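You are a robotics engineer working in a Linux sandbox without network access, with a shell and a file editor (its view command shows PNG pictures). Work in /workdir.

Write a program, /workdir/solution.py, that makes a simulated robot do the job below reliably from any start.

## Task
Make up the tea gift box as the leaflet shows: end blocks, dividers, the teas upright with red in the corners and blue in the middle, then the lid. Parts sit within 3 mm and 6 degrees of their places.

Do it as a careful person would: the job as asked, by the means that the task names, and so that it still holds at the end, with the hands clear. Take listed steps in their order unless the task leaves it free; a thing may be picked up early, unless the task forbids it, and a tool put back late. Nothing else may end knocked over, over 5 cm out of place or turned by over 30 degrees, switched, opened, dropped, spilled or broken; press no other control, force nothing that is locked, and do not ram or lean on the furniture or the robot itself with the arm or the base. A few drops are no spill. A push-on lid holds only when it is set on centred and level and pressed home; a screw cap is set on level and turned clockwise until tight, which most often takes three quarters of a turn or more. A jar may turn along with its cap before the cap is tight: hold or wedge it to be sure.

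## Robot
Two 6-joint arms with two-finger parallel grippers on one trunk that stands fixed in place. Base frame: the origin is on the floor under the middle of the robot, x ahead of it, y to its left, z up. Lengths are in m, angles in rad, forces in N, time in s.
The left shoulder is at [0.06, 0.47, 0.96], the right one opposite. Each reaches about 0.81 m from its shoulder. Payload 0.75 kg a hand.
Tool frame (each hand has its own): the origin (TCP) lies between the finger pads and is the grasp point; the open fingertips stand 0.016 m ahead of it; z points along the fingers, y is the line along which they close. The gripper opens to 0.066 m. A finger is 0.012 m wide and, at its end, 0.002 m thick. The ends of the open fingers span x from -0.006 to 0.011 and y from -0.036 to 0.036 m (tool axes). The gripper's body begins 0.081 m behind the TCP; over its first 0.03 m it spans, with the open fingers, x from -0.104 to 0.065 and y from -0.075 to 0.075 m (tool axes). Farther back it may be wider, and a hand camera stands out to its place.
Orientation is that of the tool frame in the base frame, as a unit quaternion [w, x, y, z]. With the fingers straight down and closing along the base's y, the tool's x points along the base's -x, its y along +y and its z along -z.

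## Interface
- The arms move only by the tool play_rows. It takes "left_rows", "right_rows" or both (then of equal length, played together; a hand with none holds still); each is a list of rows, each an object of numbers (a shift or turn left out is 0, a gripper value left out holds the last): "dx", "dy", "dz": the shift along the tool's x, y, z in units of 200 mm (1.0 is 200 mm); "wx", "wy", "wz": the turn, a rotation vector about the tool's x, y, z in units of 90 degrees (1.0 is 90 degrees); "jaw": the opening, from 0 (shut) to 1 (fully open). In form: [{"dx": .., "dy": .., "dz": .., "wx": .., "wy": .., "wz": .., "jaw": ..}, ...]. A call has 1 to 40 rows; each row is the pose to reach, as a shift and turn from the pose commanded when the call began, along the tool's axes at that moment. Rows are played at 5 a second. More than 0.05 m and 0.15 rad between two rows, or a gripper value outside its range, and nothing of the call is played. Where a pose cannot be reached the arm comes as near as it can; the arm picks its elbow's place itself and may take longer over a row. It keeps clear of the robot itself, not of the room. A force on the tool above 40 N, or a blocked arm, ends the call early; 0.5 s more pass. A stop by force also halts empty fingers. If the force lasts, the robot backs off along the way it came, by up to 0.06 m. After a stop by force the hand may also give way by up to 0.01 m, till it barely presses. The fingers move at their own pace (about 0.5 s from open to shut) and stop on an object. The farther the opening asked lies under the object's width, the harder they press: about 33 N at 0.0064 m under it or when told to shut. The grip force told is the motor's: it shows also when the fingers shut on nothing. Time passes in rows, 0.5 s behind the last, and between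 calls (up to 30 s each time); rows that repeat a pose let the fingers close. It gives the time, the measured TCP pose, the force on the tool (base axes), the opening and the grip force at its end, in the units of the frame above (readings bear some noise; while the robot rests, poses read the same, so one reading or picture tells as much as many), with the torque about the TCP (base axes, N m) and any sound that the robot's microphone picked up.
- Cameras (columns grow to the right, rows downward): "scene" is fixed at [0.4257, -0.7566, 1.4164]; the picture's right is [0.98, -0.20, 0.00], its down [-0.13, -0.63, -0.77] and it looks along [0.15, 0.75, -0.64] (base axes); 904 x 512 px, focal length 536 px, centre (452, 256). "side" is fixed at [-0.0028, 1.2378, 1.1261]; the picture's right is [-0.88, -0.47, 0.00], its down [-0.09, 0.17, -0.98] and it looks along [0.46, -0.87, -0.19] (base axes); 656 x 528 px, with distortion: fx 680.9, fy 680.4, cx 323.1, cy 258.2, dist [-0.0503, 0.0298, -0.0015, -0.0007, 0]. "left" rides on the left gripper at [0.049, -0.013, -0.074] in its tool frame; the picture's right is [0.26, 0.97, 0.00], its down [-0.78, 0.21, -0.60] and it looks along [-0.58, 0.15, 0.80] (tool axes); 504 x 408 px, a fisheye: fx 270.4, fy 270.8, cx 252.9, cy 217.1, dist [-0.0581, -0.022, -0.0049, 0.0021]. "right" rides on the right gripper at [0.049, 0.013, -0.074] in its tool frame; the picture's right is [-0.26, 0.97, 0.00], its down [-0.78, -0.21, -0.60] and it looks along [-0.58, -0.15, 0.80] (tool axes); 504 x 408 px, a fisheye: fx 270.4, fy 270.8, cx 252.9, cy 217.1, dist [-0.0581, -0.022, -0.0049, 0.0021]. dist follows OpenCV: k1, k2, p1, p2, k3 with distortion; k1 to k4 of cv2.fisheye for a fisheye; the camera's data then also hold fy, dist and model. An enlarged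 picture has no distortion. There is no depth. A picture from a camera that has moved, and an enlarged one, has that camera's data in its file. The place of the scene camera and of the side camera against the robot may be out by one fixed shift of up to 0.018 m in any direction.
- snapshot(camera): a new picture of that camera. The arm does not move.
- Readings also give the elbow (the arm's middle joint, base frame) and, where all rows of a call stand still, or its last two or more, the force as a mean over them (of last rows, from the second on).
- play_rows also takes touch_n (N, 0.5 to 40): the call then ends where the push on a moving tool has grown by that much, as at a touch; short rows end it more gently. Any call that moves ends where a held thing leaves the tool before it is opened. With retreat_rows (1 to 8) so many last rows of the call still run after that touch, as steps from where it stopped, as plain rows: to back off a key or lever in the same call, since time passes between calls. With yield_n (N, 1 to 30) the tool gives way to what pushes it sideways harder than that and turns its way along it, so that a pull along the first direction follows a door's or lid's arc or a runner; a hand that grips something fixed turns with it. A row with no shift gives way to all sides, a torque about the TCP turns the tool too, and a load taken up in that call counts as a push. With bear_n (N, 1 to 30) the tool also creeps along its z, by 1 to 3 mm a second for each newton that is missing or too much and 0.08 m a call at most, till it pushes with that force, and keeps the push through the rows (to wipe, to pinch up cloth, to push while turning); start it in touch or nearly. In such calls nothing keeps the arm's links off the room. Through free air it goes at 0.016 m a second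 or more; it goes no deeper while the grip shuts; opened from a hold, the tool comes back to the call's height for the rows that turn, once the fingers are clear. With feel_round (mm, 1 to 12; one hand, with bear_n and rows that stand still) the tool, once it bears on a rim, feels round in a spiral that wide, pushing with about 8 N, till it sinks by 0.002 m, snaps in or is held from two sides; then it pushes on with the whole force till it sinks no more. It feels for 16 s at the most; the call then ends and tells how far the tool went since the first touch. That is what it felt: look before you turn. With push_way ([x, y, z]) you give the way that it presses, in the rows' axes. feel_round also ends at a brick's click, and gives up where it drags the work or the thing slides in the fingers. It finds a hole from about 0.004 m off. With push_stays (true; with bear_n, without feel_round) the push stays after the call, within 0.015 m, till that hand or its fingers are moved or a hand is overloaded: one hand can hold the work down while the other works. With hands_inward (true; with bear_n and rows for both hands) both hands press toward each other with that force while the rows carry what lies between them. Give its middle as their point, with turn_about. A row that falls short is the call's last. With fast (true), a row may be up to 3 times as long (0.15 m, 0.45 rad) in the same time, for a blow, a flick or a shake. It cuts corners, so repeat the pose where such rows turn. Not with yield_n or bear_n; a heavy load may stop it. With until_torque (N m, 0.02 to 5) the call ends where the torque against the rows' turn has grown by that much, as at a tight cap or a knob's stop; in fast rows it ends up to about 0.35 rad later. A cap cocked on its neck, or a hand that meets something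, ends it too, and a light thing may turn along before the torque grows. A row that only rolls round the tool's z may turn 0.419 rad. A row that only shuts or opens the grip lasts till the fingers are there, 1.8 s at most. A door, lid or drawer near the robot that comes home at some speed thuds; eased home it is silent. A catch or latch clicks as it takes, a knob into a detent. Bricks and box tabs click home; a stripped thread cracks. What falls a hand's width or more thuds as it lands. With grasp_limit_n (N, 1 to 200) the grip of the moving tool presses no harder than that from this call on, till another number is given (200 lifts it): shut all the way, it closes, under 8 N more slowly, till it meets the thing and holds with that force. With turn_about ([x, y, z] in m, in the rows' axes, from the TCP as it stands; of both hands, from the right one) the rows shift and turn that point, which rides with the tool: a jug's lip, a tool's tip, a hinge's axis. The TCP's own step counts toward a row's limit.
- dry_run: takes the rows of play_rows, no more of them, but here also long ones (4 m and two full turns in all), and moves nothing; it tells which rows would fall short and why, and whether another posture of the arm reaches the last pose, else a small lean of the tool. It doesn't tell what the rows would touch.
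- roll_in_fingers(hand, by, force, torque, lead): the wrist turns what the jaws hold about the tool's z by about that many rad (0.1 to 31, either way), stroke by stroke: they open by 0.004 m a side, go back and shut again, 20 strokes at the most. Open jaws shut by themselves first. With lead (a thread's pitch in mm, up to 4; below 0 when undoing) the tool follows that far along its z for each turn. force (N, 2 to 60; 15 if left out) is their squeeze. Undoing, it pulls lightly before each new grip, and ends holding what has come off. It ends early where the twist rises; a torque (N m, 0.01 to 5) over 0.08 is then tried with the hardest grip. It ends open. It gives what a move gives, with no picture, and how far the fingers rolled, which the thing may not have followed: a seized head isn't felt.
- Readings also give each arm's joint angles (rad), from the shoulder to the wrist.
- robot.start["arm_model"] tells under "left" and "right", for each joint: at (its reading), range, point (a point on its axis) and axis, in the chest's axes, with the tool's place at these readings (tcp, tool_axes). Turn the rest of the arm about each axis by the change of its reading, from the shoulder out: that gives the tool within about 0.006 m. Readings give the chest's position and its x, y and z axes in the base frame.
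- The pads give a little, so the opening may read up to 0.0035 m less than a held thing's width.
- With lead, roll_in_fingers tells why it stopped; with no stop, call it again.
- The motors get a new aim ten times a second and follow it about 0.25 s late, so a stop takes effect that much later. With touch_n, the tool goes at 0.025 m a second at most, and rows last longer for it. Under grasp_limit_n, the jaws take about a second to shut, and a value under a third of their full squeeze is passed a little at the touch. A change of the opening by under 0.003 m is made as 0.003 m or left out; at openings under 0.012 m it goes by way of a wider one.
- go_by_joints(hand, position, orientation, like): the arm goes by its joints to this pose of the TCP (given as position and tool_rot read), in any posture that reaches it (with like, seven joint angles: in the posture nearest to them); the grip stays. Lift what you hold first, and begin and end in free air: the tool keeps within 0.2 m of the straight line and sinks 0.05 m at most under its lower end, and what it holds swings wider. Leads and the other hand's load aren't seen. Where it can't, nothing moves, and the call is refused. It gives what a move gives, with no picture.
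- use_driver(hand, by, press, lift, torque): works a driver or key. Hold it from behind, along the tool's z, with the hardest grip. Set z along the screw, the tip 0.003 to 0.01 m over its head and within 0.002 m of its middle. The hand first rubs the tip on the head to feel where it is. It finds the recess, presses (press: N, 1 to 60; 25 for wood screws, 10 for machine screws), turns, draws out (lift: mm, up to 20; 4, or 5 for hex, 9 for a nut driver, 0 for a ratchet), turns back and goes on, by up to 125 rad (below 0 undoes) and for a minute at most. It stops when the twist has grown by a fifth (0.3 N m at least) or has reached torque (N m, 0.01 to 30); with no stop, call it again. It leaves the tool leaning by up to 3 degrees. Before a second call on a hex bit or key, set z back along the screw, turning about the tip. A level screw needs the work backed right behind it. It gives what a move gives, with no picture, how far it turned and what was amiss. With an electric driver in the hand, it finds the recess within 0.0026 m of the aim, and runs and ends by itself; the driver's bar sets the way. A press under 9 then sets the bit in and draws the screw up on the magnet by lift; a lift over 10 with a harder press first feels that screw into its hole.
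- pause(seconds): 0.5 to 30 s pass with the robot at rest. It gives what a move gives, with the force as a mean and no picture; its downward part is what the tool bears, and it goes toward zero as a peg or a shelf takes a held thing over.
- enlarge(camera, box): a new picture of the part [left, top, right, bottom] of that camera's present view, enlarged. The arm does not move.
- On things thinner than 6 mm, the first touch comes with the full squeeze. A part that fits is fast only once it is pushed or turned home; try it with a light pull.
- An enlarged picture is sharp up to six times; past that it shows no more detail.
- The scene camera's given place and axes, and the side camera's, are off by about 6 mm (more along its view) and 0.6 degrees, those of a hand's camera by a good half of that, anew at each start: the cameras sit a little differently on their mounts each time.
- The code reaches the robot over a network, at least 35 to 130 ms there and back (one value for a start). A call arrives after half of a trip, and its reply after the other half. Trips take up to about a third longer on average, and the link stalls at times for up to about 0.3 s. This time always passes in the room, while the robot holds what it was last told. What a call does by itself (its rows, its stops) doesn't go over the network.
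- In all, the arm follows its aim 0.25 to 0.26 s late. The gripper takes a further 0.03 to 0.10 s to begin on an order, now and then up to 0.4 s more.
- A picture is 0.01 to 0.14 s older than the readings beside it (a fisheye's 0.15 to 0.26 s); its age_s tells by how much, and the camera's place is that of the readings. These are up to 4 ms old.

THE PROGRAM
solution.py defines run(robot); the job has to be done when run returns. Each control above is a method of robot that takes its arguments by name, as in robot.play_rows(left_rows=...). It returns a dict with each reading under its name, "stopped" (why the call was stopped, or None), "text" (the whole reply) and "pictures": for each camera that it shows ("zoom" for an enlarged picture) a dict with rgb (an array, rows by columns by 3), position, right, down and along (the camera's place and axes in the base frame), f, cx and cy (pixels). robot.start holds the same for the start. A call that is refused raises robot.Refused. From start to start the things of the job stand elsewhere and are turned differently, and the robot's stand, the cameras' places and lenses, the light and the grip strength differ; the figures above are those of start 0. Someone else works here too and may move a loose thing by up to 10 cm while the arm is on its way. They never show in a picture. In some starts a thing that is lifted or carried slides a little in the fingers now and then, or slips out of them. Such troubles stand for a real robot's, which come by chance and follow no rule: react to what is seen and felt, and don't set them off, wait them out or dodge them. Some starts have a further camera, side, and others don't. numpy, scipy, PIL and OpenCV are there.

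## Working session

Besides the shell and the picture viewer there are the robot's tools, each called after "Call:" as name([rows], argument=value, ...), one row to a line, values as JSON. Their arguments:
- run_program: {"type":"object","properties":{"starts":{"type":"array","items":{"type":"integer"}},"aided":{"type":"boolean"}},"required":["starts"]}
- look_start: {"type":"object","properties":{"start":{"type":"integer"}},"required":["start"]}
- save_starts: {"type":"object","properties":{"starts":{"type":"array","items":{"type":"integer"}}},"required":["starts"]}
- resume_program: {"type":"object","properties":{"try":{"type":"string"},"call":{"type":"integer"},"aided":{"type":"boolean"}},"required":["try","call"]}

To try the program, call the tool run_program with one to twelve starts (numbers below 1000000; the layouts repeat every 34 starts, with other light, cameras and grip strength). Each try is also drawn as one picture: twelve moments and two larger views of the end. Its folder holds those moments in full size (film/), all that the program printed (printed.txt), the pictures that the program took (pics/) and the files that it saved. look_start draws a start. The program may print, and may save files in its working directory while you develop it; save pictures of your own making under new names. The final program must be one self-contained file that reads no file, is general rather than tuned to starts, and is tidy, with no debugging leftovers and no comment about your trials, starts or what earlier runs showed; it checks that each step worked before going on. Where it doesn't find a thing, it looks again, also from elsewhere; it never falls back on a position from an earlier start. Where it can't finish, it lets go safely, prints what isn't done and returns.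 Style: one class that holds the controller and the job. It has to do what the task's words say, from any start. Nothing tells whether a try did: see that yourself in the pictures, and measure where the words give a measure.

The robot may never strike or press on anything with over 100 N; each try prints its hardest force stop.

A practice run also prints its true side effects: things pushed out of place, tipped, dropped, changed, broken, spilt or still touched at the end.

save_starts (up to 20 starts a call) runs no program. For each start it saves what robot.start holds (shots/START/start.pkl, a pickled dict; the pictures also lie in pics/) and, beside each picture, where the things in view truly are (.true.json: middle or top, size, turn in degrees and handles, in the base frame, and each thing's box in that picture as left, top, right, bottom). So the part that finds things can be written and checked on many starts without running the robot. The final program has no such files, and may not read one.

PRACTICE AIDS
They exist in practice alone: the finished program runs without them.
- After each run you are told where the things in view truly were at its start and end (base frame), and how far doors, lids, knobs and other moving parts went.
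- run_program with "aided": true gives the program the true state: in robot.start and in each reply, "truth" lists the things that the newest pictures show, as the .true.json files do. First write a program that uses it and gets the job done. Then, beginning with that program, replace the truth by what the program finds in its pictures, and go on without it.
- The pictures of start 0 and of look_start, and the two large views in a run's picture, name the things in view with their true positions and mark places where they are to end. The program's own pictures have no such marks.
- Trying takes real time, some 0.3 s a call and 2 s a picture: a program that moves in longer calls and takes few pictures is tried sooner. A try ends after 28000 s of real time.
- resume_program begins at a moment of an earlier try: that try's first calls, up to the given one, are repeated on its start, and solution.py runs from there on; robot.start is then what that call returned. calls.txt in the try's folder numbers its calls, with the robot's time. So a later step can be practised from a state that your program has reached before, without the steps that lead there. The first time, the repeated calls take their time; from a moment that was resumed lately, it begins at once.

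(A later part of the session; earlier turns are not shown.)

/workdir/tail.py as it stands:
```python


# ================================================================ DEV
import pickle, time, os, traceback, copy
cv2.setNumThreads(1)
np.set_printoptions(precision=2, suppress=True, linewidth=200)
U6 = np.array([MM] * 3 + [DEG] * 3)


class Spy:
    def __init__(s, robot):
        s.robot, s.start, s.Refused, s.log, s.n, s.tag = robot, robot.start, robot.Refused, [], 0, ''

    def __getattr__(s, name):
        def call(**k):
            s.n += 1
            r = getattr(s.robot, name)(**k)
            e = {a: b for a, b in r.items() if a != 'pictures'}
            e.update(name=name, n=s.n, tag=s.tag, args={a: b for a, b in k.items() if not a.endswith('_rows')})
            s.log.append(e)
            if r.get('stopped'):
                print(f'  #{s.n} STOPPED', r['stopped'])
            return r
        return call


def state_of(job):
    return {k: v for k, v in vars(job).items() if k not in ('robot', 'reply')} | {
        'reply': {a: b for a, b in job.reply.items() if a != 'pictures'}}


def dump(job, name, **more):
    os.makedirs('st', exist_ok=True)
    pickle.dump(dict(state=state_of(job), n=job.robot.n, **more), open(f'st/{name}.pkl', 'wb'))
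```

```bash
cd /workdir && ls && wc -l src/* tail.py tail_dev.py && cat src/10_geom* src/15_arm* src/20_shapes*
```

```text
build.py
cfg.json
core.py
dev.py
ed.py
lg.sh
mont.py
old
pics
plot.py
runs
shots
solution.py
src
start0
t_a.py
t_b.py
t_c.py
t_cam.py
t_cam2.py
t_dq.py
t_e.py
t_fing.py
t_fing2.py
t_fing3.py
t_fit.py
t_fr.py
t_info.py
t_k.py
t_lay.py
t_lay2.py
t_lidleaf.py
t_mont.py
t_ov.py
t_plan.py
t_scan.py
tail.py
tail_dev.py
tail_exp.py
tail_survey.py
v
   96 src/10_geom.py
   51 src/15_arm.py
  137 src/20_shapes.py
  286 src/30_vision.py
  133 src/35_grasps.py
  139 src/40_model.py
  215 src/45_look.py
  132 src/50_move.py
  159 src/55_plan.py
  221 src/60_handle.py
   47 src/70_job.py
   34 tail.py
  140 tail_dev.py
 1790 total
import math
from types import SimpleNamespace as Bag

import cv2
import numpy as np
from scipy.linalg import block_diag
from scipy.spatial import ConvexHull
from scipy.spatial.transform import Rotation

MM = 1e-3
DEG = math.pi / 180


# ---------------------------------------------------------------- poses (4 x 4 matrices)

def pose(rotation=None, position=(0, 0, 0)):
    T = np.eye(4)
    if rotation is not None:
        T[:3, :3] = rotation
    T[:3, 3] = position
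    return T


def shift(x=0.0, y=0.0, z=0.0):
    return pose(None, (x, y, z))


def inv(T):
    return pose(T[:3, :3].T, -T[:3, :3].T @ T[:3, 3])


def apply(T, points):
    return np.asarray(points) @ T[:3, :3].T + T[:3, 3]


def rot(vector):
    return cv2.Rodrigues(np.asarray(vector, float))[0]


def rot_y(angle):
    c, s = math.cos(angle), math.sin(angle)
    return np.array([[c, 0, s], [0, 1, 0], [-s, 0, c]])


def rot_z(angle):
    c, s = math.cos(angle), math.sin(angle)
    return np.array([[c, -s, 0], [s, c, 0], [0, 0, 1]])


def rotvec(rotation):
    return Rotation.from_matrix(rotation).as_rotvec()


def twist(v):
    """The pose that shifts by v[:3] and turns by the rotation vector v[3:]."""
    return pose(rot(v[3:]), v[:3])


def untwist(T):
    return np.r_[T[:3, 3], rotvec(T[:3, :3])]


def adjoint(T):
    """Takes a small twist in T's own frame to the frame in which T is given."""
    A = np.zeros((6, 6))
    A[:3, :3] = A[3:, 3:] = T[:3, :3]
    A[:3, 3:] = np.cross(T[:3, 3], T[:3, :3].T).T
    return A


def flat(x, y, yaw, z=0.0):
    return pose(rot_z(yaw), (x, y, z))


def yaw_of(T):
    return math.atan2(T[1, 0] - T[0, 1], T[0, 0] + T[1, 1])


def wrap(angle, period=2 * math.pi):
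    return (angle + period / 2) % period - period / 2


def lean_of(T):
    return math.acos(min(1.0, T[2, 2]))


def between(A, B, t):
    turn = rot(t * rotvec(A[:3, :3].T @ B[:3, :3]))
    return pose(A[:3, :3] @ turn, A[:3, 3] + t * (B[:3, 3] - A[:3, 3]))


def gap(A, B):
    """Distance and angle between two poses."""
    return np.linalg.norm(A[:3, 3] - B[:3, 3]), np.linalg.norm(rotvec(A[:3, :3].T @ B[:3, :3]))


# ---------------------------------------------------------------- an arm, seen from its shoulder
# Joints: waist, shoulder, elbow, forearm roll, wrist pitch, wrist roll.

UPPER_ARM, BEND, FOREARM, WRIST = math.hypot(0.3, 0.06), math.atan2(0.06, 0.3), 0.3, 0.1997
JOINT_LOW = np.array([-2.0, -1.2, 0.55, -1.5, 0.2, -2.95])
JOINT_HIGH = np.array([2.0, 1.15, 2.7, 1.5, 2.1, 2.95])
JOINT_SLACK = np.array([0.1, 0.1, 0.2, 0.2, 0.1, 0.12])     # what plans leave for corrections
PINCH = shift(4 * MM, 0, 16 * MM)           # the middle between the fingertips, in the tool's frame
JAW_SPAN = 66 * MM


def arm_pose(q):
    """The tool's pose at these joint angles, and its twist for a turn of each joint."""
    waist = rot_z(q[0])
    fore = waist @ rot_y(q[1] + q[2])
    rolled = fore @ rot_z(q[3])
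    R = rolled @ rot_y(q[4]) @ rot_z(q[5])
    elbow = waist @ rot_y(q[1] + BEND)[:, 2] * UPPER_ARM
    wrist = elbow + fore[:, 2] * FOREARM
    tool = wrist + R[:, 2] * WRIST
    axes = np.array([waist[:, 2], waist[:, 1], waist[:, 1], fore[:, 2], rolled[:, 1], R[:, 2]])
    levers = tool - np.array([np.zeros(3), np.zeros(3), elbow, wrist, wrist, wrist])
    return pose(R, tool), np.hstack([np.cross(axes, levers) @ R, axes @ R]).T


def arm_joints(T):
    """The joint angles for one tool pose or an array of them; beyond reach the arm is straight."""
    x, y, z = np.moveaxis(T[..., :3, 3] - T[..., :3, 2] * WRIST, -1, 0)
    waist, out = np.arctan2(y, x), np.hypot(x, y)
    cosine = np.clip((out ** 2 + z ** 2 - UPPER_ARM ** 2 - FOREARM ** 2) / (2 * UPPER_ARM * FOREARM), -1, 1)
    elbow = np.arccos(cosine)
    upper = np.arctan2(out, z) - np.arctan2(FOREARM * np.sin(elbow), UPPER_ARM + FOREARM * cosine)
    ca, sa, cf, sf = (f(a)[..., None] for a in (waist, upper + elbow) for f in (np.cos, np.sin))
    radial = ca * T[..., 0, :3] + sa * T[..., 1, :3]
    across = ca * T[..., 1, :3] - sa * T[..., 0, :3]
    under, ahead = cf * radial - sf * T[..., 2, :3], sf * radial + cf * T[..., 2, :3]
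    return np.stack([waist, upper - BEND, elbow + BEND, np.arctan2(across[..., 2], under[..., 2]),
                     np.arccos(np.clip(ahead[..., 2], -1, 1)), np.arctan2(ahead[..., 1], -ahead[..., 0])], -1)


def usual_lag(q):
    """How far the joints come to rest from their aims, when they were rising and when falling."""
    reach = UPPER_ARM * math.sin(q[1] + BEND) + FOREARM * math.sin(q[1] + q[2])
    return np.array([[-3, 5, 1, -3.5, -5, -2.5], [3, 70 * reach, 17, 3.5, 5, 2.5]]) * 1e-3


def pointing(yaw, tilt=0.0, lean=0.0):
    """A tool that points down, tilted toward yaw about the line of its jaws and leaning along it."""
    return pose(rot_z(yaw) @ rot((lean, 0, 0)) @ rot_y(math.pi - tilt))


# ---------------------------------------------------------------- shapes of the parts
# A shape is a set of convex solids, for occlusion, and of the edges that a camera sees.
# Its origin is in the middle of its foot. Measures are in millimetres until shape() is done.

NONE, GREEN, RED, YELLOW, BLUE, DARK, WHITE, WOOD, HAND = range(9)


def extrude(outline, axis, low, high):
    """Corners and edges of a flat outline drawn out along an axis."""
    a, b = (np.insert(np.array(outline, float), axis, level, axis=1) for level in (low, high))
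    edges = np.concatenate([np.stack([a, np.roll(a, 1, 0)], 1), np.stack([b, np.roll(b, 1, 0)], 1),
                            np.stack([a, b], 1)])
    return np.vstack([a, b]), edges


def rectangle(x, y):
    return [(-x, -y), (x, -y), (x, y), (-x, y)]


def circle(radius, count=24):
    angles = np.arange(count) * 2 * math.pi / count
    return radius * np.c_[np.cos(angles), np.sin(angles)]


def cuboid(xs, ys, zs):
    return np.array([(x, y, z) for x in xs for y in ys for z in zs], float)


def shape(solids, edges=(), drums=(), top=None, repeats=2):
    """solids: (corners, colour); edges: arrays of end points; drums: (radius, low, high).

    top is the height at which it is known by its outline; it looks the same `repeats` times a turn.
    """
    planes = []
    for corners, _ in solids:
        faces = ConvexHull(corners * MM).equations
        planes.append(faces[np.unique(np.round(faces, 6) + 0.0, axis=0, return_index=True)[1]])
    corners = np.vstack([c for c, _ in solids]) * MM
    low, high = corners.min(0), corners.max(0)
    return Bag(planes=np.vstack(planes), starts=np.cumsum([0] + [len(p) for p in planes[:-1]]),
               colours=np.array([c for _, c in solids]), low=low, high=high, repeats=repeats,
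               middle=(low + high) / 2, radius=np.linalg.norm(high - low) / 2,
               edges=np.concatenate(edges) * MM if len(edges) else np.zeros((0, 2, 3)),
               drums=np.array(drums).reshape(-1, 3) * MM, top=high[2] if top is None else top * MM,
               solids=solids)


def box_shape(x=88.5, y=72.5, height=40.0, wall=2.5, floor=4.0):
    solids = []
    for s in (-1, 1):
        solids += [(cuboid((-x, x), (s * y, s * (y - wall)), (0, height)), GREEN),
                   (cuboid((s * x, s * (x - wall)), (-y, y), (0, height)), GREEN)]
    solids.append((cuboid((-x + wall, x - wall), (-y + wall, y - wall), (0, floor)), WHITE))
    return shape(solids, [extrude(rectangle(x, y), 2, 0, height)[1],
                          extrude(rectangle(x - wall, y - wall), 2, floor, height)[1]])


def block_shape(x=8.0, y=68.5, height=56.0, at=23.5, groove=1.9, depth=5.7):
    """The grooves are in the face at +x."""
    outline = [(-x, y), (-x, -y), (x, -y)]
    for c in (-at, at):
        outline += [(x, c - groove), (x - depth, c - groove), (x - depth, c + groove), (x, c + groove)]
    solids = [(cuboid((-x, x - depth), (-y, y), (0, height)), DARK)]
    solids += [(cuboid((x - depth, x), ys, (0, height)), DARK)
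               for ys in ((-y, -at - groove), (groove - at, at - groove), (at + groove, y))]
    return shape(solids, [extrude(outline + [(x, y)], 2, 0, height)[1]], repeats=1)


def divider_shape(x, slots_up, colour, y=1.5, height=36.0, at=23.5, slot=1.8, bevel=2.0):
    """It runs along x; two slots reach half way in from the top or from the bottom."""
    def place(points):
        return [(a, b if slots_up else height - b) for a, b in points]

    half, solids = height / 2, []
    outline = [(x - bevel, height), (x, height - bevel), (x, bevel), (x - bevel, 0),
               (bevel - x, 0), (-x, bevel), (-x, height - bevel), (bevel - x, height)]
    solids.append(place([(x, half), (x, bevel), (x - bevel, 0), (bevel - x, 0), (-x, bevel), (-x, half)]))
    for c in (-at, at):
        outline += [(c - slot - bevel, height), (c - slot, height - bevel), (c - slot, half),
                    (c + slot, half), (c + slot, height - bevel), (c + slot + bevel, height)]
    for a, b in ((-x, -at - slot), (slot - at, at - slot), (at + slot, x)):
        solids.append(place([(a, half), (a, height - bevel), (a + bevel, height),
                             (b - bevel, height), (b, height - bevel), (b, half)]))
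    return shape([(extrude(s, 1, -y, y)[0], colour) for s in solids], [extrude(place(outline), 1, -y, y)[1]])


def carton_shape(colour, half=20.5, height=52.5):
    corners, edges = extrude(rectangle(half, half), 2, 0, height)
    return shape([(corners, colour)], [edges], repeats=4)


def tube_shape(radius=20.5, height=52.5):
    return shape([(extrude(circle(radius), 2, 0, height)[0], YELLOW)], drums=[(radius, 0, height)], repeats=16)


def lid_shape(x=92.5, y=76.2, height=36.0, knob=11.0, top=58.0):
    corners, edges = extrude(rectangle(x, y), 2, 0, height)
    return shape([(corners, GREEN), (extrude(circle(knob, 16), 2, height, top)[0], WOOD)],
                 [edges], [(knob, height, top)], top=height)


def rack_shape(dividers=(), x=85.0, y=62.5, height=18.0):
    """dividers: (shape, offset from the rack's origin) of those that are to count as part of it."""
    corners, edges = extrude(rectangle(x, y), 2, 0, height)
    solids = [(corners, WOOD)] + [(c + at / MM, colour) for form, at in dividers for c, colour in form.solids]
    return shape(solids, [edges] + [(form.edges + at) / MM for form, at in dividers], repeats=1)


def leaflet_shape(y=213.0, height=266.0, back=154.0):
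    """Its origin is in the middle of its front foot."""
    corners, _ = extrude([(0, 0), (back, height), (back + 3, height), (back + 3, 0)], 1, -y, y)
    front = corners[[0, 1, 5, 4]]
    return shape([(corners, WHITE)], [np.stack([front, np.roll(front, 1, 0)], 1)], top=0.0, repeats=1)


def fingers_shape(opening, colour=HAND):
    """Both fingers, in the frame of the pinch. They are wedges that meet at their tips."""
    solids, edges = [], []
    for side in (-1, 1):
        def level(h, xs, outer):
            return [(x, side * (opening / MM / 2 + y), -h) for x in xs for y in (0.098 * h, outer)]

        tip, knee, waist = (level(h, (-5.1 - 0.357 * h, 5.1 + 0.194 * h), 1.25 + 0.452 * h) for h in (0, 46, 54))
        root = waist + level(66, (-28, 26), 31) + level(76, (-28, 27), 31) + level(97, (-20, 20), 31)
        solids += [(np.array(tip + waist), colour), (np.array(root), colour)]
        edges += list(zip(tip, knee)) + [(tip[0], tip[2]), (tip[2], tip[3])]
    return shape(solids, [np.array(edges)])


SHAPES = {'box': box_shape(), 'lid': lid_shape(), 'rack': rack_shape(), 'leaflet': leaflet_shape(),
          'block': block_shape(), 'long': divider_shape(74.0, True, WHITE),
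          'cross': divider_shape(68.5, False, WOOD), 'red': carton_shape(RED), 'blue': carton_shape(BLUE),
          'yellow': tube_shape()}
RACK_PLACES = [(kind, np.array([0, (k - 1.5) * 32, 10]) * MM) for k, kind in enumerate(['long', 'cross'] * 2)]
FULL_RACK = rack_shape([(SHAPES[kind], at) for kind, at in RACK_PLACES])
```

```bash
cd /workdir && cat src/30_vision* src/35_grasps*
```

```text
# ---------------------------------------------------------------- seeing shapes in a picture
# An item is a pair: a shape and its pose in the camera's frame.

BENCH_TINT = np.array([1.08, 1.0, 0.78])    # pictures are balanced so that the bench has this colour


def ramp(value, low, high):
    return np.clip((value - low) / (high - low), 0, 1)


def colour_maps(rgb):
    """How much each pixel looks like each colour of the parts, from 0 to 1; NONE is the bench."""
    r, g, b = cv2.split(cv2.GaussianBlur(rgb, (0, 0), 0.8))
    total = r + g + b + 40
    warm = (r - b) / (r + b + 30)
    yellowish = (g - b) / (g + b + 30)
    reddish = (r - g) / (r + g + 30)
    maps = np.zeros((HAND + 1,) + r.shape, np.float32)
    maps[GREEN] = ramp(-reddish, 0.02, 0.08) * ramp(yellowish, -0.04, -0.01)
    maps[RED] = ramp((r - 2 * g + b) / total, 0.04, 0.12) * ramp(reddish, 0.06, 0.13)
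    maps[YELLOW] = ramp(yellowish, 0.18, 0.3) * ramp(reddish, 0.25, 0.17)
    maps[BLUE] = ramp(-yellowish, 0.025, 0.08) * ramp(-warm, 0.07, 0.14)
    plain = 1 - maps[GREEN:BLUE + 1].max(0)
    maps[DARK] = ramp(total, 420, 300) * ramp(warm, 0.11, 0.05) * plain
    maps[WHITE] = ramp(total, 280, 400) * ramp(warm, 0.13, 0.07) * plain
    maps[WOOD] = ramp(warm, 0.17, 0.27) * ramp(reddish, 0.03, 0.08) * (1 - maps[RED])
    maps[NONE] = plain * (1 - maps[DARK])
    return maps


def camera_pose(picture):
    u, _, vt = np.linalg.svd(np.column_stack([picture['right'], picture['down'], picture['along']]))
    return pose(u @ vt, picture['position'])


def view_of(picture, gains):
    rgb = picture['rgb'].astype(np.float32) * np.float32(gains)
    return Bag(f=picture['f'], centre=np.array([picture['cx'], picture['cy']]) - 0.5,
               size=np.array(rgb.shape[1::-1]), maps=colour_maps(rgb),
               levels=cv2.GaussianBlur(np.sqrt(rgb + 10), (0, 0), 0.6))


def white_balance(pictures):
    """Gains that give the bench, which is the commonest warm colour in the pictures, its own tint."""
    pixels = np.vstack([picture['rgb'][::4, ::4].reshape(-1, 3) for picture in pictures]).astype(float)
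    pixels = pixels[(pixels.max(1) < 235) & (pixels[:, 1] > 70) & (pixels[:, 0] > 1.1 * pixels[:, 2])]
    return BENCH_TINT / np.median(pixels / pixels[:, 1:2], axis=0)


def project(view, points):
    return points[..., :2] / np.maximum(points[..., 2:], 0.005) * view.f + view.centre


def rays(view, pixels):
    return np.concatenate([(pixels - view.centre) / view.f, np.ones_like(pixels[..., :1])], -1)


def inside(view, pixels, margin=0):
    return ((pixels >= margin) & (pixels <= view.size - 1 - margin)).all(-1)


def lookup(image, pixels):
    """The image's values at pixels (an array of any shape by 2), interpolated."""
    count = pixels.size // 2
    grid = np.zeros((-(-max(count, 1) // 256) * 256, 2), np.float32)
    grid[:count] = pixels.reshape(-1, 2)
    values = cv2.remap(image, grid.reshape(-1, 256, 2), None, cv2.INTER_LINEAR)
    return values.reshape(len(grid), -1)[:count].reshape(pixels.shape[:-1] + image.shape[2:])


def cast(items, directions):
    """What rays from the camera meet first: its depth, the item's number and its colour."""
    depth = np.full(len(directions), np.inf)
    owner, colour = np.full(len(directions), -1), np.full(len(directions), NONE)
    units = directions / np.linalg.norm(directions, axis=1, keepdims=True)
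    for index, (form, T) in enumerate(items):
        middle = apply(T, form.middle)
        outside = middle @ middle - form.radius ** 2
        near = np.flatnonzero(units @ middle > math.sqrt(outside)) if outside > 0 else np.arange(len(units))
        if not len(near):
            continue
        normals = form.planes[:, :3] @ T[:3, :3].T
        along = (normals @ directions[near].T).astype(np.float32)
        along[along == 0] = 1e-9
        reach = (normals @ T[:3, 3] - form.planes[:, 3]).astype(np.float32)[:, None] / along
        enter = np.maximum.reduceat(np.where(along < 0, reach, 0), form.starts)
        leave = np.minimum.reduceat(np.where(along > 0, reach, np.inf), form.starts)
        enter[enter >= leave] = np.inf
        first = enter.min(0)
        wins = first < depth[near]
        hit = near[wins]
        depth[hit], owner[hit], colour[hit] = first[wins], index, form.colours[enter.argmin(0)[wins]]
    return depth, owner, colour


def edge_points(form, eye, step):
    """Points along a shape's edges as seen from eye, their tangents and their edges' numbers."""
    edges, distance = [form.edges], math.hypot(eye[0], eye[1])
    for radius, low, high in form.drums:
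        if distance > radius:
            for angle in math.atan2(eye[1], eye[0]) + np.array([-1, 1]) * math.acos(radius / distance):
                edges.append([[(radius * math.cos(angle), radius * math.sin(angle), z) for z in (low, high)]])
    edges = np.concatenate(edges)
    spans = edges[:, 1] - edges[:, 0]
    lengths = np.linalg.norm(spans, axis=1)
    counts = np.round(lengths / step).astype(int)
    number = np.repeat(np.arange(len(edges)), counts)
    fraction = (np.arange(len(number)) - np.repeat(np.cumsum(counts) - counts, counts) + 0.5) / counts[number]
    points = [edges[number, 0] + spans[number] * fraction[:, None]]
    tangents, numbers = [spans[number] / lengths[number, None]], [number]
    for radius, low, high in form.drums:
        ring = circle(1.0, max(16, int(2 * math.pi * radius / step)))
        for j, z in enumerate((low, high)):
            points.append(np.c_[ring * radius, np.full(len(ring), z)])
            tangents.append(np.c_[-ring[:, 1], ring[:, 0], np.zeros(len(ring))])
            numbers.append(len(edges) + 4 * j + np.arange(len(ring)) * 4 // len(ring))
    return np.vstack(points), np.vstack(tangents), np.concatenate(numbers)


def visible_edges(view, item, others):
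    """The points of an item's edges that the camera should see, and the colours on both sides of them."""
    form, T = item
    eye = inv(T)[:3, 3]
    step = min(5 * max(np.linalg.norm(eye - form.middle), 0.06) / view.f, max(form.radius / 20, 3 * MM))
    points, tangents, edge = edge_points(form, eye, step)
    points = apply(T, points)
    pixels = project(view, points)
    along = project(view, points + tangents @ T[:3, :3].T * 1e-4) - pixels
    length = np.linalg.norm(along, axis=1)
    keep = (points[:, 2] > 0.02) & inside(view, pixels, 5) & (length * points[:, 2] > 0.25e-4 * view.f)
    points, pixels, edge = points[keep], pixels[keep], edge[keep]
    normal = along[keep, ::-1] * (1, -1) / length[keep, None]
    probes = rays(view, np.vstack([pixels + offset * normal for offset in (0, -2.5, 2.5)]))
    depth, owner, colour = (found.reshape(3, -1) for found in cast([item] + others, probes))
    screened = (owner[1:] > 0) & (depth[1:] < points[:, 2] - 4 * MM)
    keep = (depth[0] > points[:, 2] - 0.4 * MM) & ~screened.any(0) & (colour != HAND).all(0)
    x, y, w = (points[keep, 0] / points[keep, 2], points[keep, 1] / points[keep, 2], 1 / points[keep, 2])
    u, v = normal[keep].T
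    rates = view.f * np.column_stack([u * w, v * w, -(u * x + v * y) * w, -u * x * y - v * (1 + y * y),
                                      u * (1 + x * x) + v * x * y, v * x - u * y])
    return Bag(edge=edge[keep], pixel=pixels[keep], normal=normal[keep], colours=colour[1:, keep].T,
               scale=view.f * w, rates=rates @ adjoint(T), outline=(owner[1, keep] == 0) != (owner[2, keep] == 0),
               share=keep.sum() * step / form.radius)


def edge_candidates(view, samples, reach):
    """For each sample the likeliest edges across it: their offsets in pixels and their merits."""
    offsets = np.arange(-reach - 3, reach + 4)
    line = samples.pixel[:, None] + offsets[None, :, None] * samples.normal[:, None]
    aside = (samples.normal[:, ::-1] * (1.5, -1.5))[:, None]
    profile = sum(lookup(view.levels, line + k * aside) for k in (-1, 0, 1)) / 3
    step = profile[:, 2:] - profile[:, :-2]
    grey = step.mean(2)
    strength = np.sqrt(grey ** 2 + 2 * ((step - grey[..., None]) ** 2).sum(2))
    left, peak, right = strength[:, 1:-3], strength[:, 2:-2], strength[:, 3:-1]
    exact = offsets[3:-3] + 0.5 * (left - right) / np.minimum(left - 2 * peak + right, -1e-6)
    merit = peak ** 2 / (peak ** 2 + 0.35 ** 2) * ((peak > left) & (peak >= right) & (peak > 0.12))
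    merit *= inside(view, line[:, 3:-3], 3)
    likeness = np.zeros(line.shape[:2], np.float32)
    for colour in np.unique(samples.colours[samples.colours != NONE]):
        sign = (samples.colours[:, 1] == colour).astype(int) - (samples.colours[:, 0] == colour)
        rows = np.flatnonzero(sign)
        likeness[rows] += sign[rows, None] * lookup(view.maps[colour], line[rows])
    merit *= np.clip(0.5 + 0.7 * (likeness[:, 5:-1] - likeness[:, 1:-5]), 0.1, 1)
    best = np.argsort(-merit, axis=1)[:, :3 + reach // 5]
    merit = np.take_along_axis(merit, best, 1)
    return np.where(merit > 0, np.take_along_axis(exact, best, 1), 0).astype(np.float32), merit


def search_edges(view, samples, rates, rng):
    """The step, in units of its spread, that lays most samples on edges; rates take it to pixels."""
    reach = int(np.clip(2.7 * np.percentile(np.linalg.norm(rates, axis=1), 85), 4, 48))
    offsets, merit = edge_candidates(view, samples, reach)
    apart = (np.arange(-reach - 1, reach + 2, dtype=np.float32) - offsets[..., None]) ** 2
    rows = np.arange(len(rates)) * (2 * reach + 3) + reach + 1
    trials, blur = np.vstack([np.zeros(6), rng.normal(size=(600, 6))]), max(reach / 7, 1.5)
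    while True:
        table = (merit[..., None] * np.exp(apart / (-2 * blur ** 2))).max(1)
        table[:, [0, -1]] = 0
        moved = np.rint(trials @ rates.T).clip(-reach - 1, reach + 1).astype(int)
        score = 120 * table.ravel()[rows + moved].mean(1) - 0.5 * (trials ** 2).sum(1)
        elite = trials[np.argsort(-score)[:40]]
        if blur < 1.1:
            return elite[0]
        local = np.linalg.cholesky(np.linalg.inv(rates.T @ rates / len(rates) * 3 / blur ** 2 + 2 * np.eye(6)))
        a, b, c = elite[rng.integers(40, size=(3, 300))]
        trials = np.vstack([elite, a + (b - c) * rng.uniform(0, 0.7, (300, 1)) + rng.normal(size=(300, 6)) @ local.T])
        blur *= 0.75


def colour_cover(view, item, others, samples):
    """The share of the item's visible surface that has the colour it should have."""
    low, high = samples.pixel.min(0), samples.pixel.max(0)
    pixels = np.dstack(np.meshgrid(*np.linspace(low, high, 22).T)).reshape(-1, 2)
    _, owner, colour = cast([item] + others, rays(view, pixels))
    agrees = []
    for each in np.unique(colour[owner == 0]):
        likeness = view.maps[each]
        if each in (WHITE, WOOD):
            likeness = 1 - np.maximum(view.maps[GREEN], view.maps[BLUE])
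        printed = 1.8 if each in (RED, BLUE) else 1.0
        agrees.append(printed * lookup(likeness, pixels[(owner == 0) & (colour == each)]))
    return float(np.concatenate(agrees).mean()) if agrees else 0.0


def match(view, item, others, spread, rng):
    """Fits an item to the picture, within a spread (the covariance of its twist) of where it is.

    Gives its pose, the information and the pull of the edges on its twist there, and the share of
    its edges and colour that the picture bears out; None if too little of it is in view.
    """
    form, start = item
    values, vectors = np.linalg.eigh(spread)
    root, z = vectors * np.sqrt(np.maximum(values, 1e-14)), np.zeros(6)
    for blur in (None, 2.2, 1.3, 1.0):
        T = start @ twist(root @ z)
        samples = visible_edges(view, (form, T), others)
        if len(samples.edge) < 14:
            return None
        rates = samples.rates @ root
        if blur is None:
            z = search_edges(view, samples, rates, rng)
            continue
        offsets, merit = edge_candidates(view, samples, int(2 + 2 * blur))
        step = np.zeros(6)
        for _ in range(4):
            near = merit * np.exp(-0.5 * ((offsets - (rates @ step)[:, None]) / blur) ** 2)
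            total = near.sum(1)
            wanted, sure = (near * offsets).sum(1) / (total + 1e-9), total / (total + 0.1)
            bias = 0.25 ** 2 + (0.12 * MM * samples.scale) ** 2
            weight = sure / ((0.6 * blur) ** 2 + np.bincount(samples.edge, sure)[samples.edge] * bias)
            step = np.linalg.solve(rates.T @ (rates * weight[:, None]) + np.eye(6), rates.T @ (weight * wanted) - z)
        z = z + step
    borne = np.minimum(total / 0.25, 1)
    return Bag(pose=T, information=samples.rates.T @ (samples.rates * weight[:, None]),
               pull=samples.rates.T @ (weight * wanted), samples=samples, borne=borne, share=samples.share,
               support=float(np.average(borne, weights=1 + 1.0 * samples.outline)),
               cover=colour_cover(view, (form, T), others, samples))


def bench_grid(step, z=0.0):
    x, y = np.meshgrid(np.arange(0.16, 0.96, step), np.arange(-0.8, 0.72, step), indexing='ij')
    return np.dstack([x, y, np.full(x.shape, z)])


def outline_hits(view, camera, form, others, count):
    """Poses on the bench at which the picture, laid flat at the shape's top, shows its outline."""
    step = (2.5 if form.radius < 0.1 else 4) * MM
    grid = bench_grid(step, form.top)
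    points = apply(inv(camera), grid)
    seen = inside(view, project(view, points), 3) & (points[..., 2] > 0.03)
    if seen.sum() < 100:
        return []
    rows, columns = np.flatnonzero(seen.any(1)), np.flatnonzero(seen.any(0))
    crop = np.s_[rows[0]:rows[-1] + 1, columns[0]:columns[-1] + 1]
    grid, points, seen = grid[crop], points[crop], seen[crop]
    seen[seen] = cast(others, points[seen] / points[seen][:, 2:])[0] > points[seen][:, 2]
    seen = cv2.erode(seen.astype(np.float32), np.ones((3, 3)))
    pixels = project(view, points)
    levels = lookup(view.levels, pixels)
    gx, gy = (cv2.Sobel(levels, -1, dx, 1 - dx) * seen[..., None] for dx in (0, 1))
    energy, *field = (cv2.GaussianBlur(part.sum(2), (0, 0), 0.9)
                      for part in (gx * gx + gy * gy, gy * gy - gx * gx, -2 * gx * gy))
    field = [part / (energy + 12) for part in field]
    colour = cv2.GaussianBlur(lookup(view.maps[form.colours[0]], pixels) * seen, (0, 0), 1.0)
    outline, tangents, _ = edge_points(form, np.zeros(3), step / 2)
    level = (np.abs(outline[:, 2] - form.top) < 1e-4) & (np.abs(tangents[:, 2]) < 0.1)
    outline, angles = outline[level], np.arctan2(tangents[level, 1], tangents[level, 0])
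    half = int(np.linalg.norm(outline, axis=1).max() / step) + 2
    turns = max(1, round(2 * math.pi / max(form.repeats, 2) / (2.0 * step / form.radius)))
    best, best_yaw = np.zeros(seen.shape, np.float32), np.zeros(seen.shape)
    for yaw in np.arange(turns) * 2 * math.pi / max(form.repeats, 2) / turns:
        def mean_along(image, values):
            kernel = np.zeros((2 * half + 1,) * 2, np.float32)
            np.add.at(kernel, tuple(np.rint(outline @ rot_z(yaw).T / step + half).astype(int).T[:2]), values)
            return cv2.filter2D(image, -1, kernel / len(outline), borderType=cv2.BORDER_CONSTANT)

        edges = mean_along(field[0], np.cos(2 * (angles + yaw))) + mean_along(field[1], np.sin(2 * (angles + yaw)))
        score = np.maximum(edges, 0) * (0.1 + np.minimum(mean_along(colour, 1.0), 0.5))
        best_yaw[score > best] = yaw
        best = np.maximum(best, score)
    peaks = np.argwhere((best == cv2.dilate(best, np.ones((9, 9)))) & (best > 0.03))
    peaks = peaks[np.argsort(-best[tuple(peaks.T)])[:count]]
    return [flat(*grid[i, j, :2], best_yaw[i, j]) for i, j in peaks]


# ---------------------------------------------------------------- the job's places and grasps
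# The work frame is the base frame with its origin raised to the bench top.

BENCH_HEIGHT = 0.74                         # a first guess; the pictures measure it
FLOOR, PITCH = 4 * MM, 47 * MM              # the box's floor, and from cell to cell
CLEAR = 80 * MM                             # what is carried passes over everything at this height
STAND_FRONT = 0.24                          # the robot's own stand is higher than the parts
PICTURE = [110, 30, 400, 300]               # the part of a hand camera's view that is used
TEAS = ('yellow', 'blue', 'red')
COUNTS = {'box': 1, 'lid': 1, 'rack': 1, 'leaflet': 1, 'block': 2, 'red': 4, 'yellow': 4, 'blue': 1}
SURVEYS = {'left': np.array([(0.42, 0.10), (0.62, 0.10), (0.63, 0.38), (0.40, 0.36)]),
           'right': np.array([(0.48, 0.03), (0.42, -0.14), (0.64, -0.12), (0.65, -0.42), (0.40, -0.40)])}
PLACES = (
    [('block', flat(-side * 77.3 * MM, 0, math.pi * (side < 0), FLOOR)) for side in (1, -1)]
    + [('long', flat(0, side * PITCH / 2, 0, FLOOR)) for side in (1, -1)]
    + [('cross', flat(side * PITCH / 2, 0, math.pi / 2, FLOOR)) for side in (1, -1)]
    + [('yellow', flat(i * PITCH, j * PITCH, 0, FLOOR)) for i, j in ((1, 0), (-1, 0), (0, 1), (0, -1))]
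    + [('blue', flat(0, 0, 0, FLOOR))]
    + [('red', flat(i * PITCH, j * PITCH, 0, FLOOR)) for i in (1, -1) for j in (1, -1)]
    + [('lid', flat(0, 0, 0, 27 * MM))])
PHASES = (('block',), ('long',), ('cross',), TEAS + ('lid',))
UNREACHABLE = 60.0                          # a cost from which on a way of holding is ruled out
EXTRA_MOVE = 3.5                            # the cost of setting a part down on the way, or of a drag


def grip(width, opening, force, top, depth, yaws, tilts, weight, leans=(0,), offsets=(0,)):
    """How a part is held, in millimetres, newtons and degrees; weight is how much exactness it needs.

    The tool's poses are in the part's frame; leaning and off-centre ones only serve to move it about the bench.
    """
    ways = np.array([(yaw, tilt, lean, offset) for yaw in yaws for tilt in tilts for lean in leans
                     for offset in offsets], float)
    tools = np.array([flat(0, 0, yaw * DEG, (top - depth) * MM) @ shift(offset * MM)
                      @ pointing(0, tilt * DEG, lean * DEG) @ inv(PINCH) for yaw, tilt, lean, offset in ways])
    _, tilt, lean, offset = ways.T
    return Bag(width=width * MM, opening=opening * MM, force=force, tools=tools, weight=weight,
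               plain=(lean == 0) & (offset == 0) & (tilt < 45),
               cost=((tilt - 3) / 22) ** 2 + (tilt < 0) * 0.3 + (lean / 11) ** 2 + np.abs(offset) / 25)


def gate(level, play, aside=0.0, pitch=0.0, sway=0.0):
    """A rim or a gap that a part has to pass on its way in, in millimetres and degrees.

    level is the height of the middle of its foot there, play how far off it may be along its axes. It is held
    aside along its length and pitched, and the wrist sways it about to feel for the gap.
    """
    return Bag(level=level * MM, play=np.array(play) * MM, sway=sway * DEG,
               offset=pose(rot_y(pitch * DEG), (aside * MM, 0, 0)))


TILTS = (-20, -10, 0, 7, 14, 21, 28)
FAR_TILTS = TILTS + (35, 42, 49)
GRIPS = {'block': grip(16, 36, 26, 56, 12, (90, -90), FAR_TILTS, 1.2, (0, -15, 15, -28, 28), (0, -30, -52)),
         'long': grip(3, 16, 30, 36, 11, (0,), TILTS, 2.0),
         'cross': grip(3, 16, 30, 36, 10, (0,), TILTS, 1.4),
         'red': grip(41, 62, 10, 52.5, 10, (0,), FAR_TILTS, 1.4, (0, -18, 18), (0, -9)),
         'yellow': grip(41, 62, 10, 52.5, 10, (0,), FAR_TILTS, 1.4),
         'lid': grip(22, 50, 30, 58, 12, range(0, 180, 20), TILTS + (35,), 1.5)}
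GRIPS['blue'] = GRIPS['red']
GATES = {'block': [gate(40, (4, 3, 3))],
         'long': [gate(67.2, (1.2, 1.0, 2), pitch=-5, sway=2.2), gate(54.3, (4, 4, 7), aside=-1.5, pitch=-5, sway=2.2)],
         'cross': [gate(40, (0.9, 0.9, 2))],
         **dict.fromkeys(TEAS + ('lid',), [gate(60, (1.5, 1.5, 3)), gate(40, (0.8, 0.8, 2.5))])}
BLOCK_SLANTS = np.array([flat(36 * MM, 0, turn * DEG) for turn in (24, -24)])
WALL_PINCHES = np.array([shift(x * MM, y * MM, 28 * MM) @ pointing(yaw * DEG + turn, tilt * DEG) @ inv(PINCH)
                         for along in (-47, 0, 47) for side in (1, -1)
                         for x, y, yaw in ((along, side * 71.2, 0), (side * 87.2, along * 0.8, 90))
                         for turn in (0, math.pi) for tilt in (0, 12, 24, 34)])
WALL_COSTS = 8 * (1 + WALL_PINCHES[:, 2, 2])
WALL_OPENING = 22 * MM


def symmetries(form):
    return np.array([flat(0, 0, 2 * math.pi * k / form.repeats) for k in range(form.repeats)])


def turned_like(T, wanted, repeats):
    """Of the poses in which a shape looks as at T, the one whose yaw is nearest to the wanted one's."""
    apart = yaw_of(wanted) - yaw_of(T)
    return T @ flat(0, 0, apart - wrap(apart, 2 * math.pi / repeats))


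def hand_points(opening):
    """Points on the outside of the fingers, the gripper's body and its cameras, in the tool's frame."""
    points = [(4 + x, side * (opening / MM / 2 + 1.25 + 0.452 * h), 16 - h) for side in (-1, 1)
              for h in (0, 5, 10, 16, 24, 36, 50, 66) for x in (-5.1 - 0.357 * h, 0, 5.1 + 0.194 * h)]
    for xs, ys, zs in (((-20, 20), (-75, 75), (-81,)), ((35, 67), (-28, 0, 28), (-68, -95)),
                       ((-104, -70), (-25, 25), (-81, -120)), ((-40, 40), (-40, 40), (-190,))):
        points += list(cuboid(xs, ys, zs))
    return np.array(points) * MM


def corners_of(form):
    return cuboid(*zip(form.low, form.high))


def footprint(form):
    """Points at most 25 mm apart over the rectangle that a shape covers."""
    xs, ys = (np.linspace(low, high, int((high - low) / 0.025) + 2) for low, high in zip(form.low[:2], form.high))
    return cuboid(xs, ys, (0,))


def carry_points(poses, points):
    """The points at each of an array of poses."""
    return np.swapaxes(poses[..., :3, :3] @ points.T + poses[..., :3, 3:], -1, -2)


def distance_to(form, T, points):
    """About how far points are from a shape at pose T; below zero they are in it."""
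    local = apply(inv(T), points)
    apart = np.maximum(form.low - local, local - form.high).max(-1)
    near = apart < 30 * MM
    heights = local[near] @ form.planes[:, :3].T + form.planes[:, 3]
    apart[near] = np.maximum.reduceat(heights, form.starts, axis=1).min(1) if near.any() else 0
    return apart


def flat_distance(form, poses, points):
    """How far the nearest of some points is from a shape's footprint, at each of an array of poses."""
    local = (points[:, :2] - poses[..., None, :2, 3]) @ poses[..., :2, :2]
    beyond = np.maximum(form.low[:2] - local, local - form.high[:2])
    return (np.linalg.norm(np.maximum(beyond, 0), axis=-1) + np.minimum(beyond.max(-1), 0)).min(-1)


def lifted(poses, height):
    poses = poses.copy()
    poses[..., 2, 3] += height
    return poses


Setback = RuntimeWarning                    # a step went wrong, and the job goes on from what is seen
```

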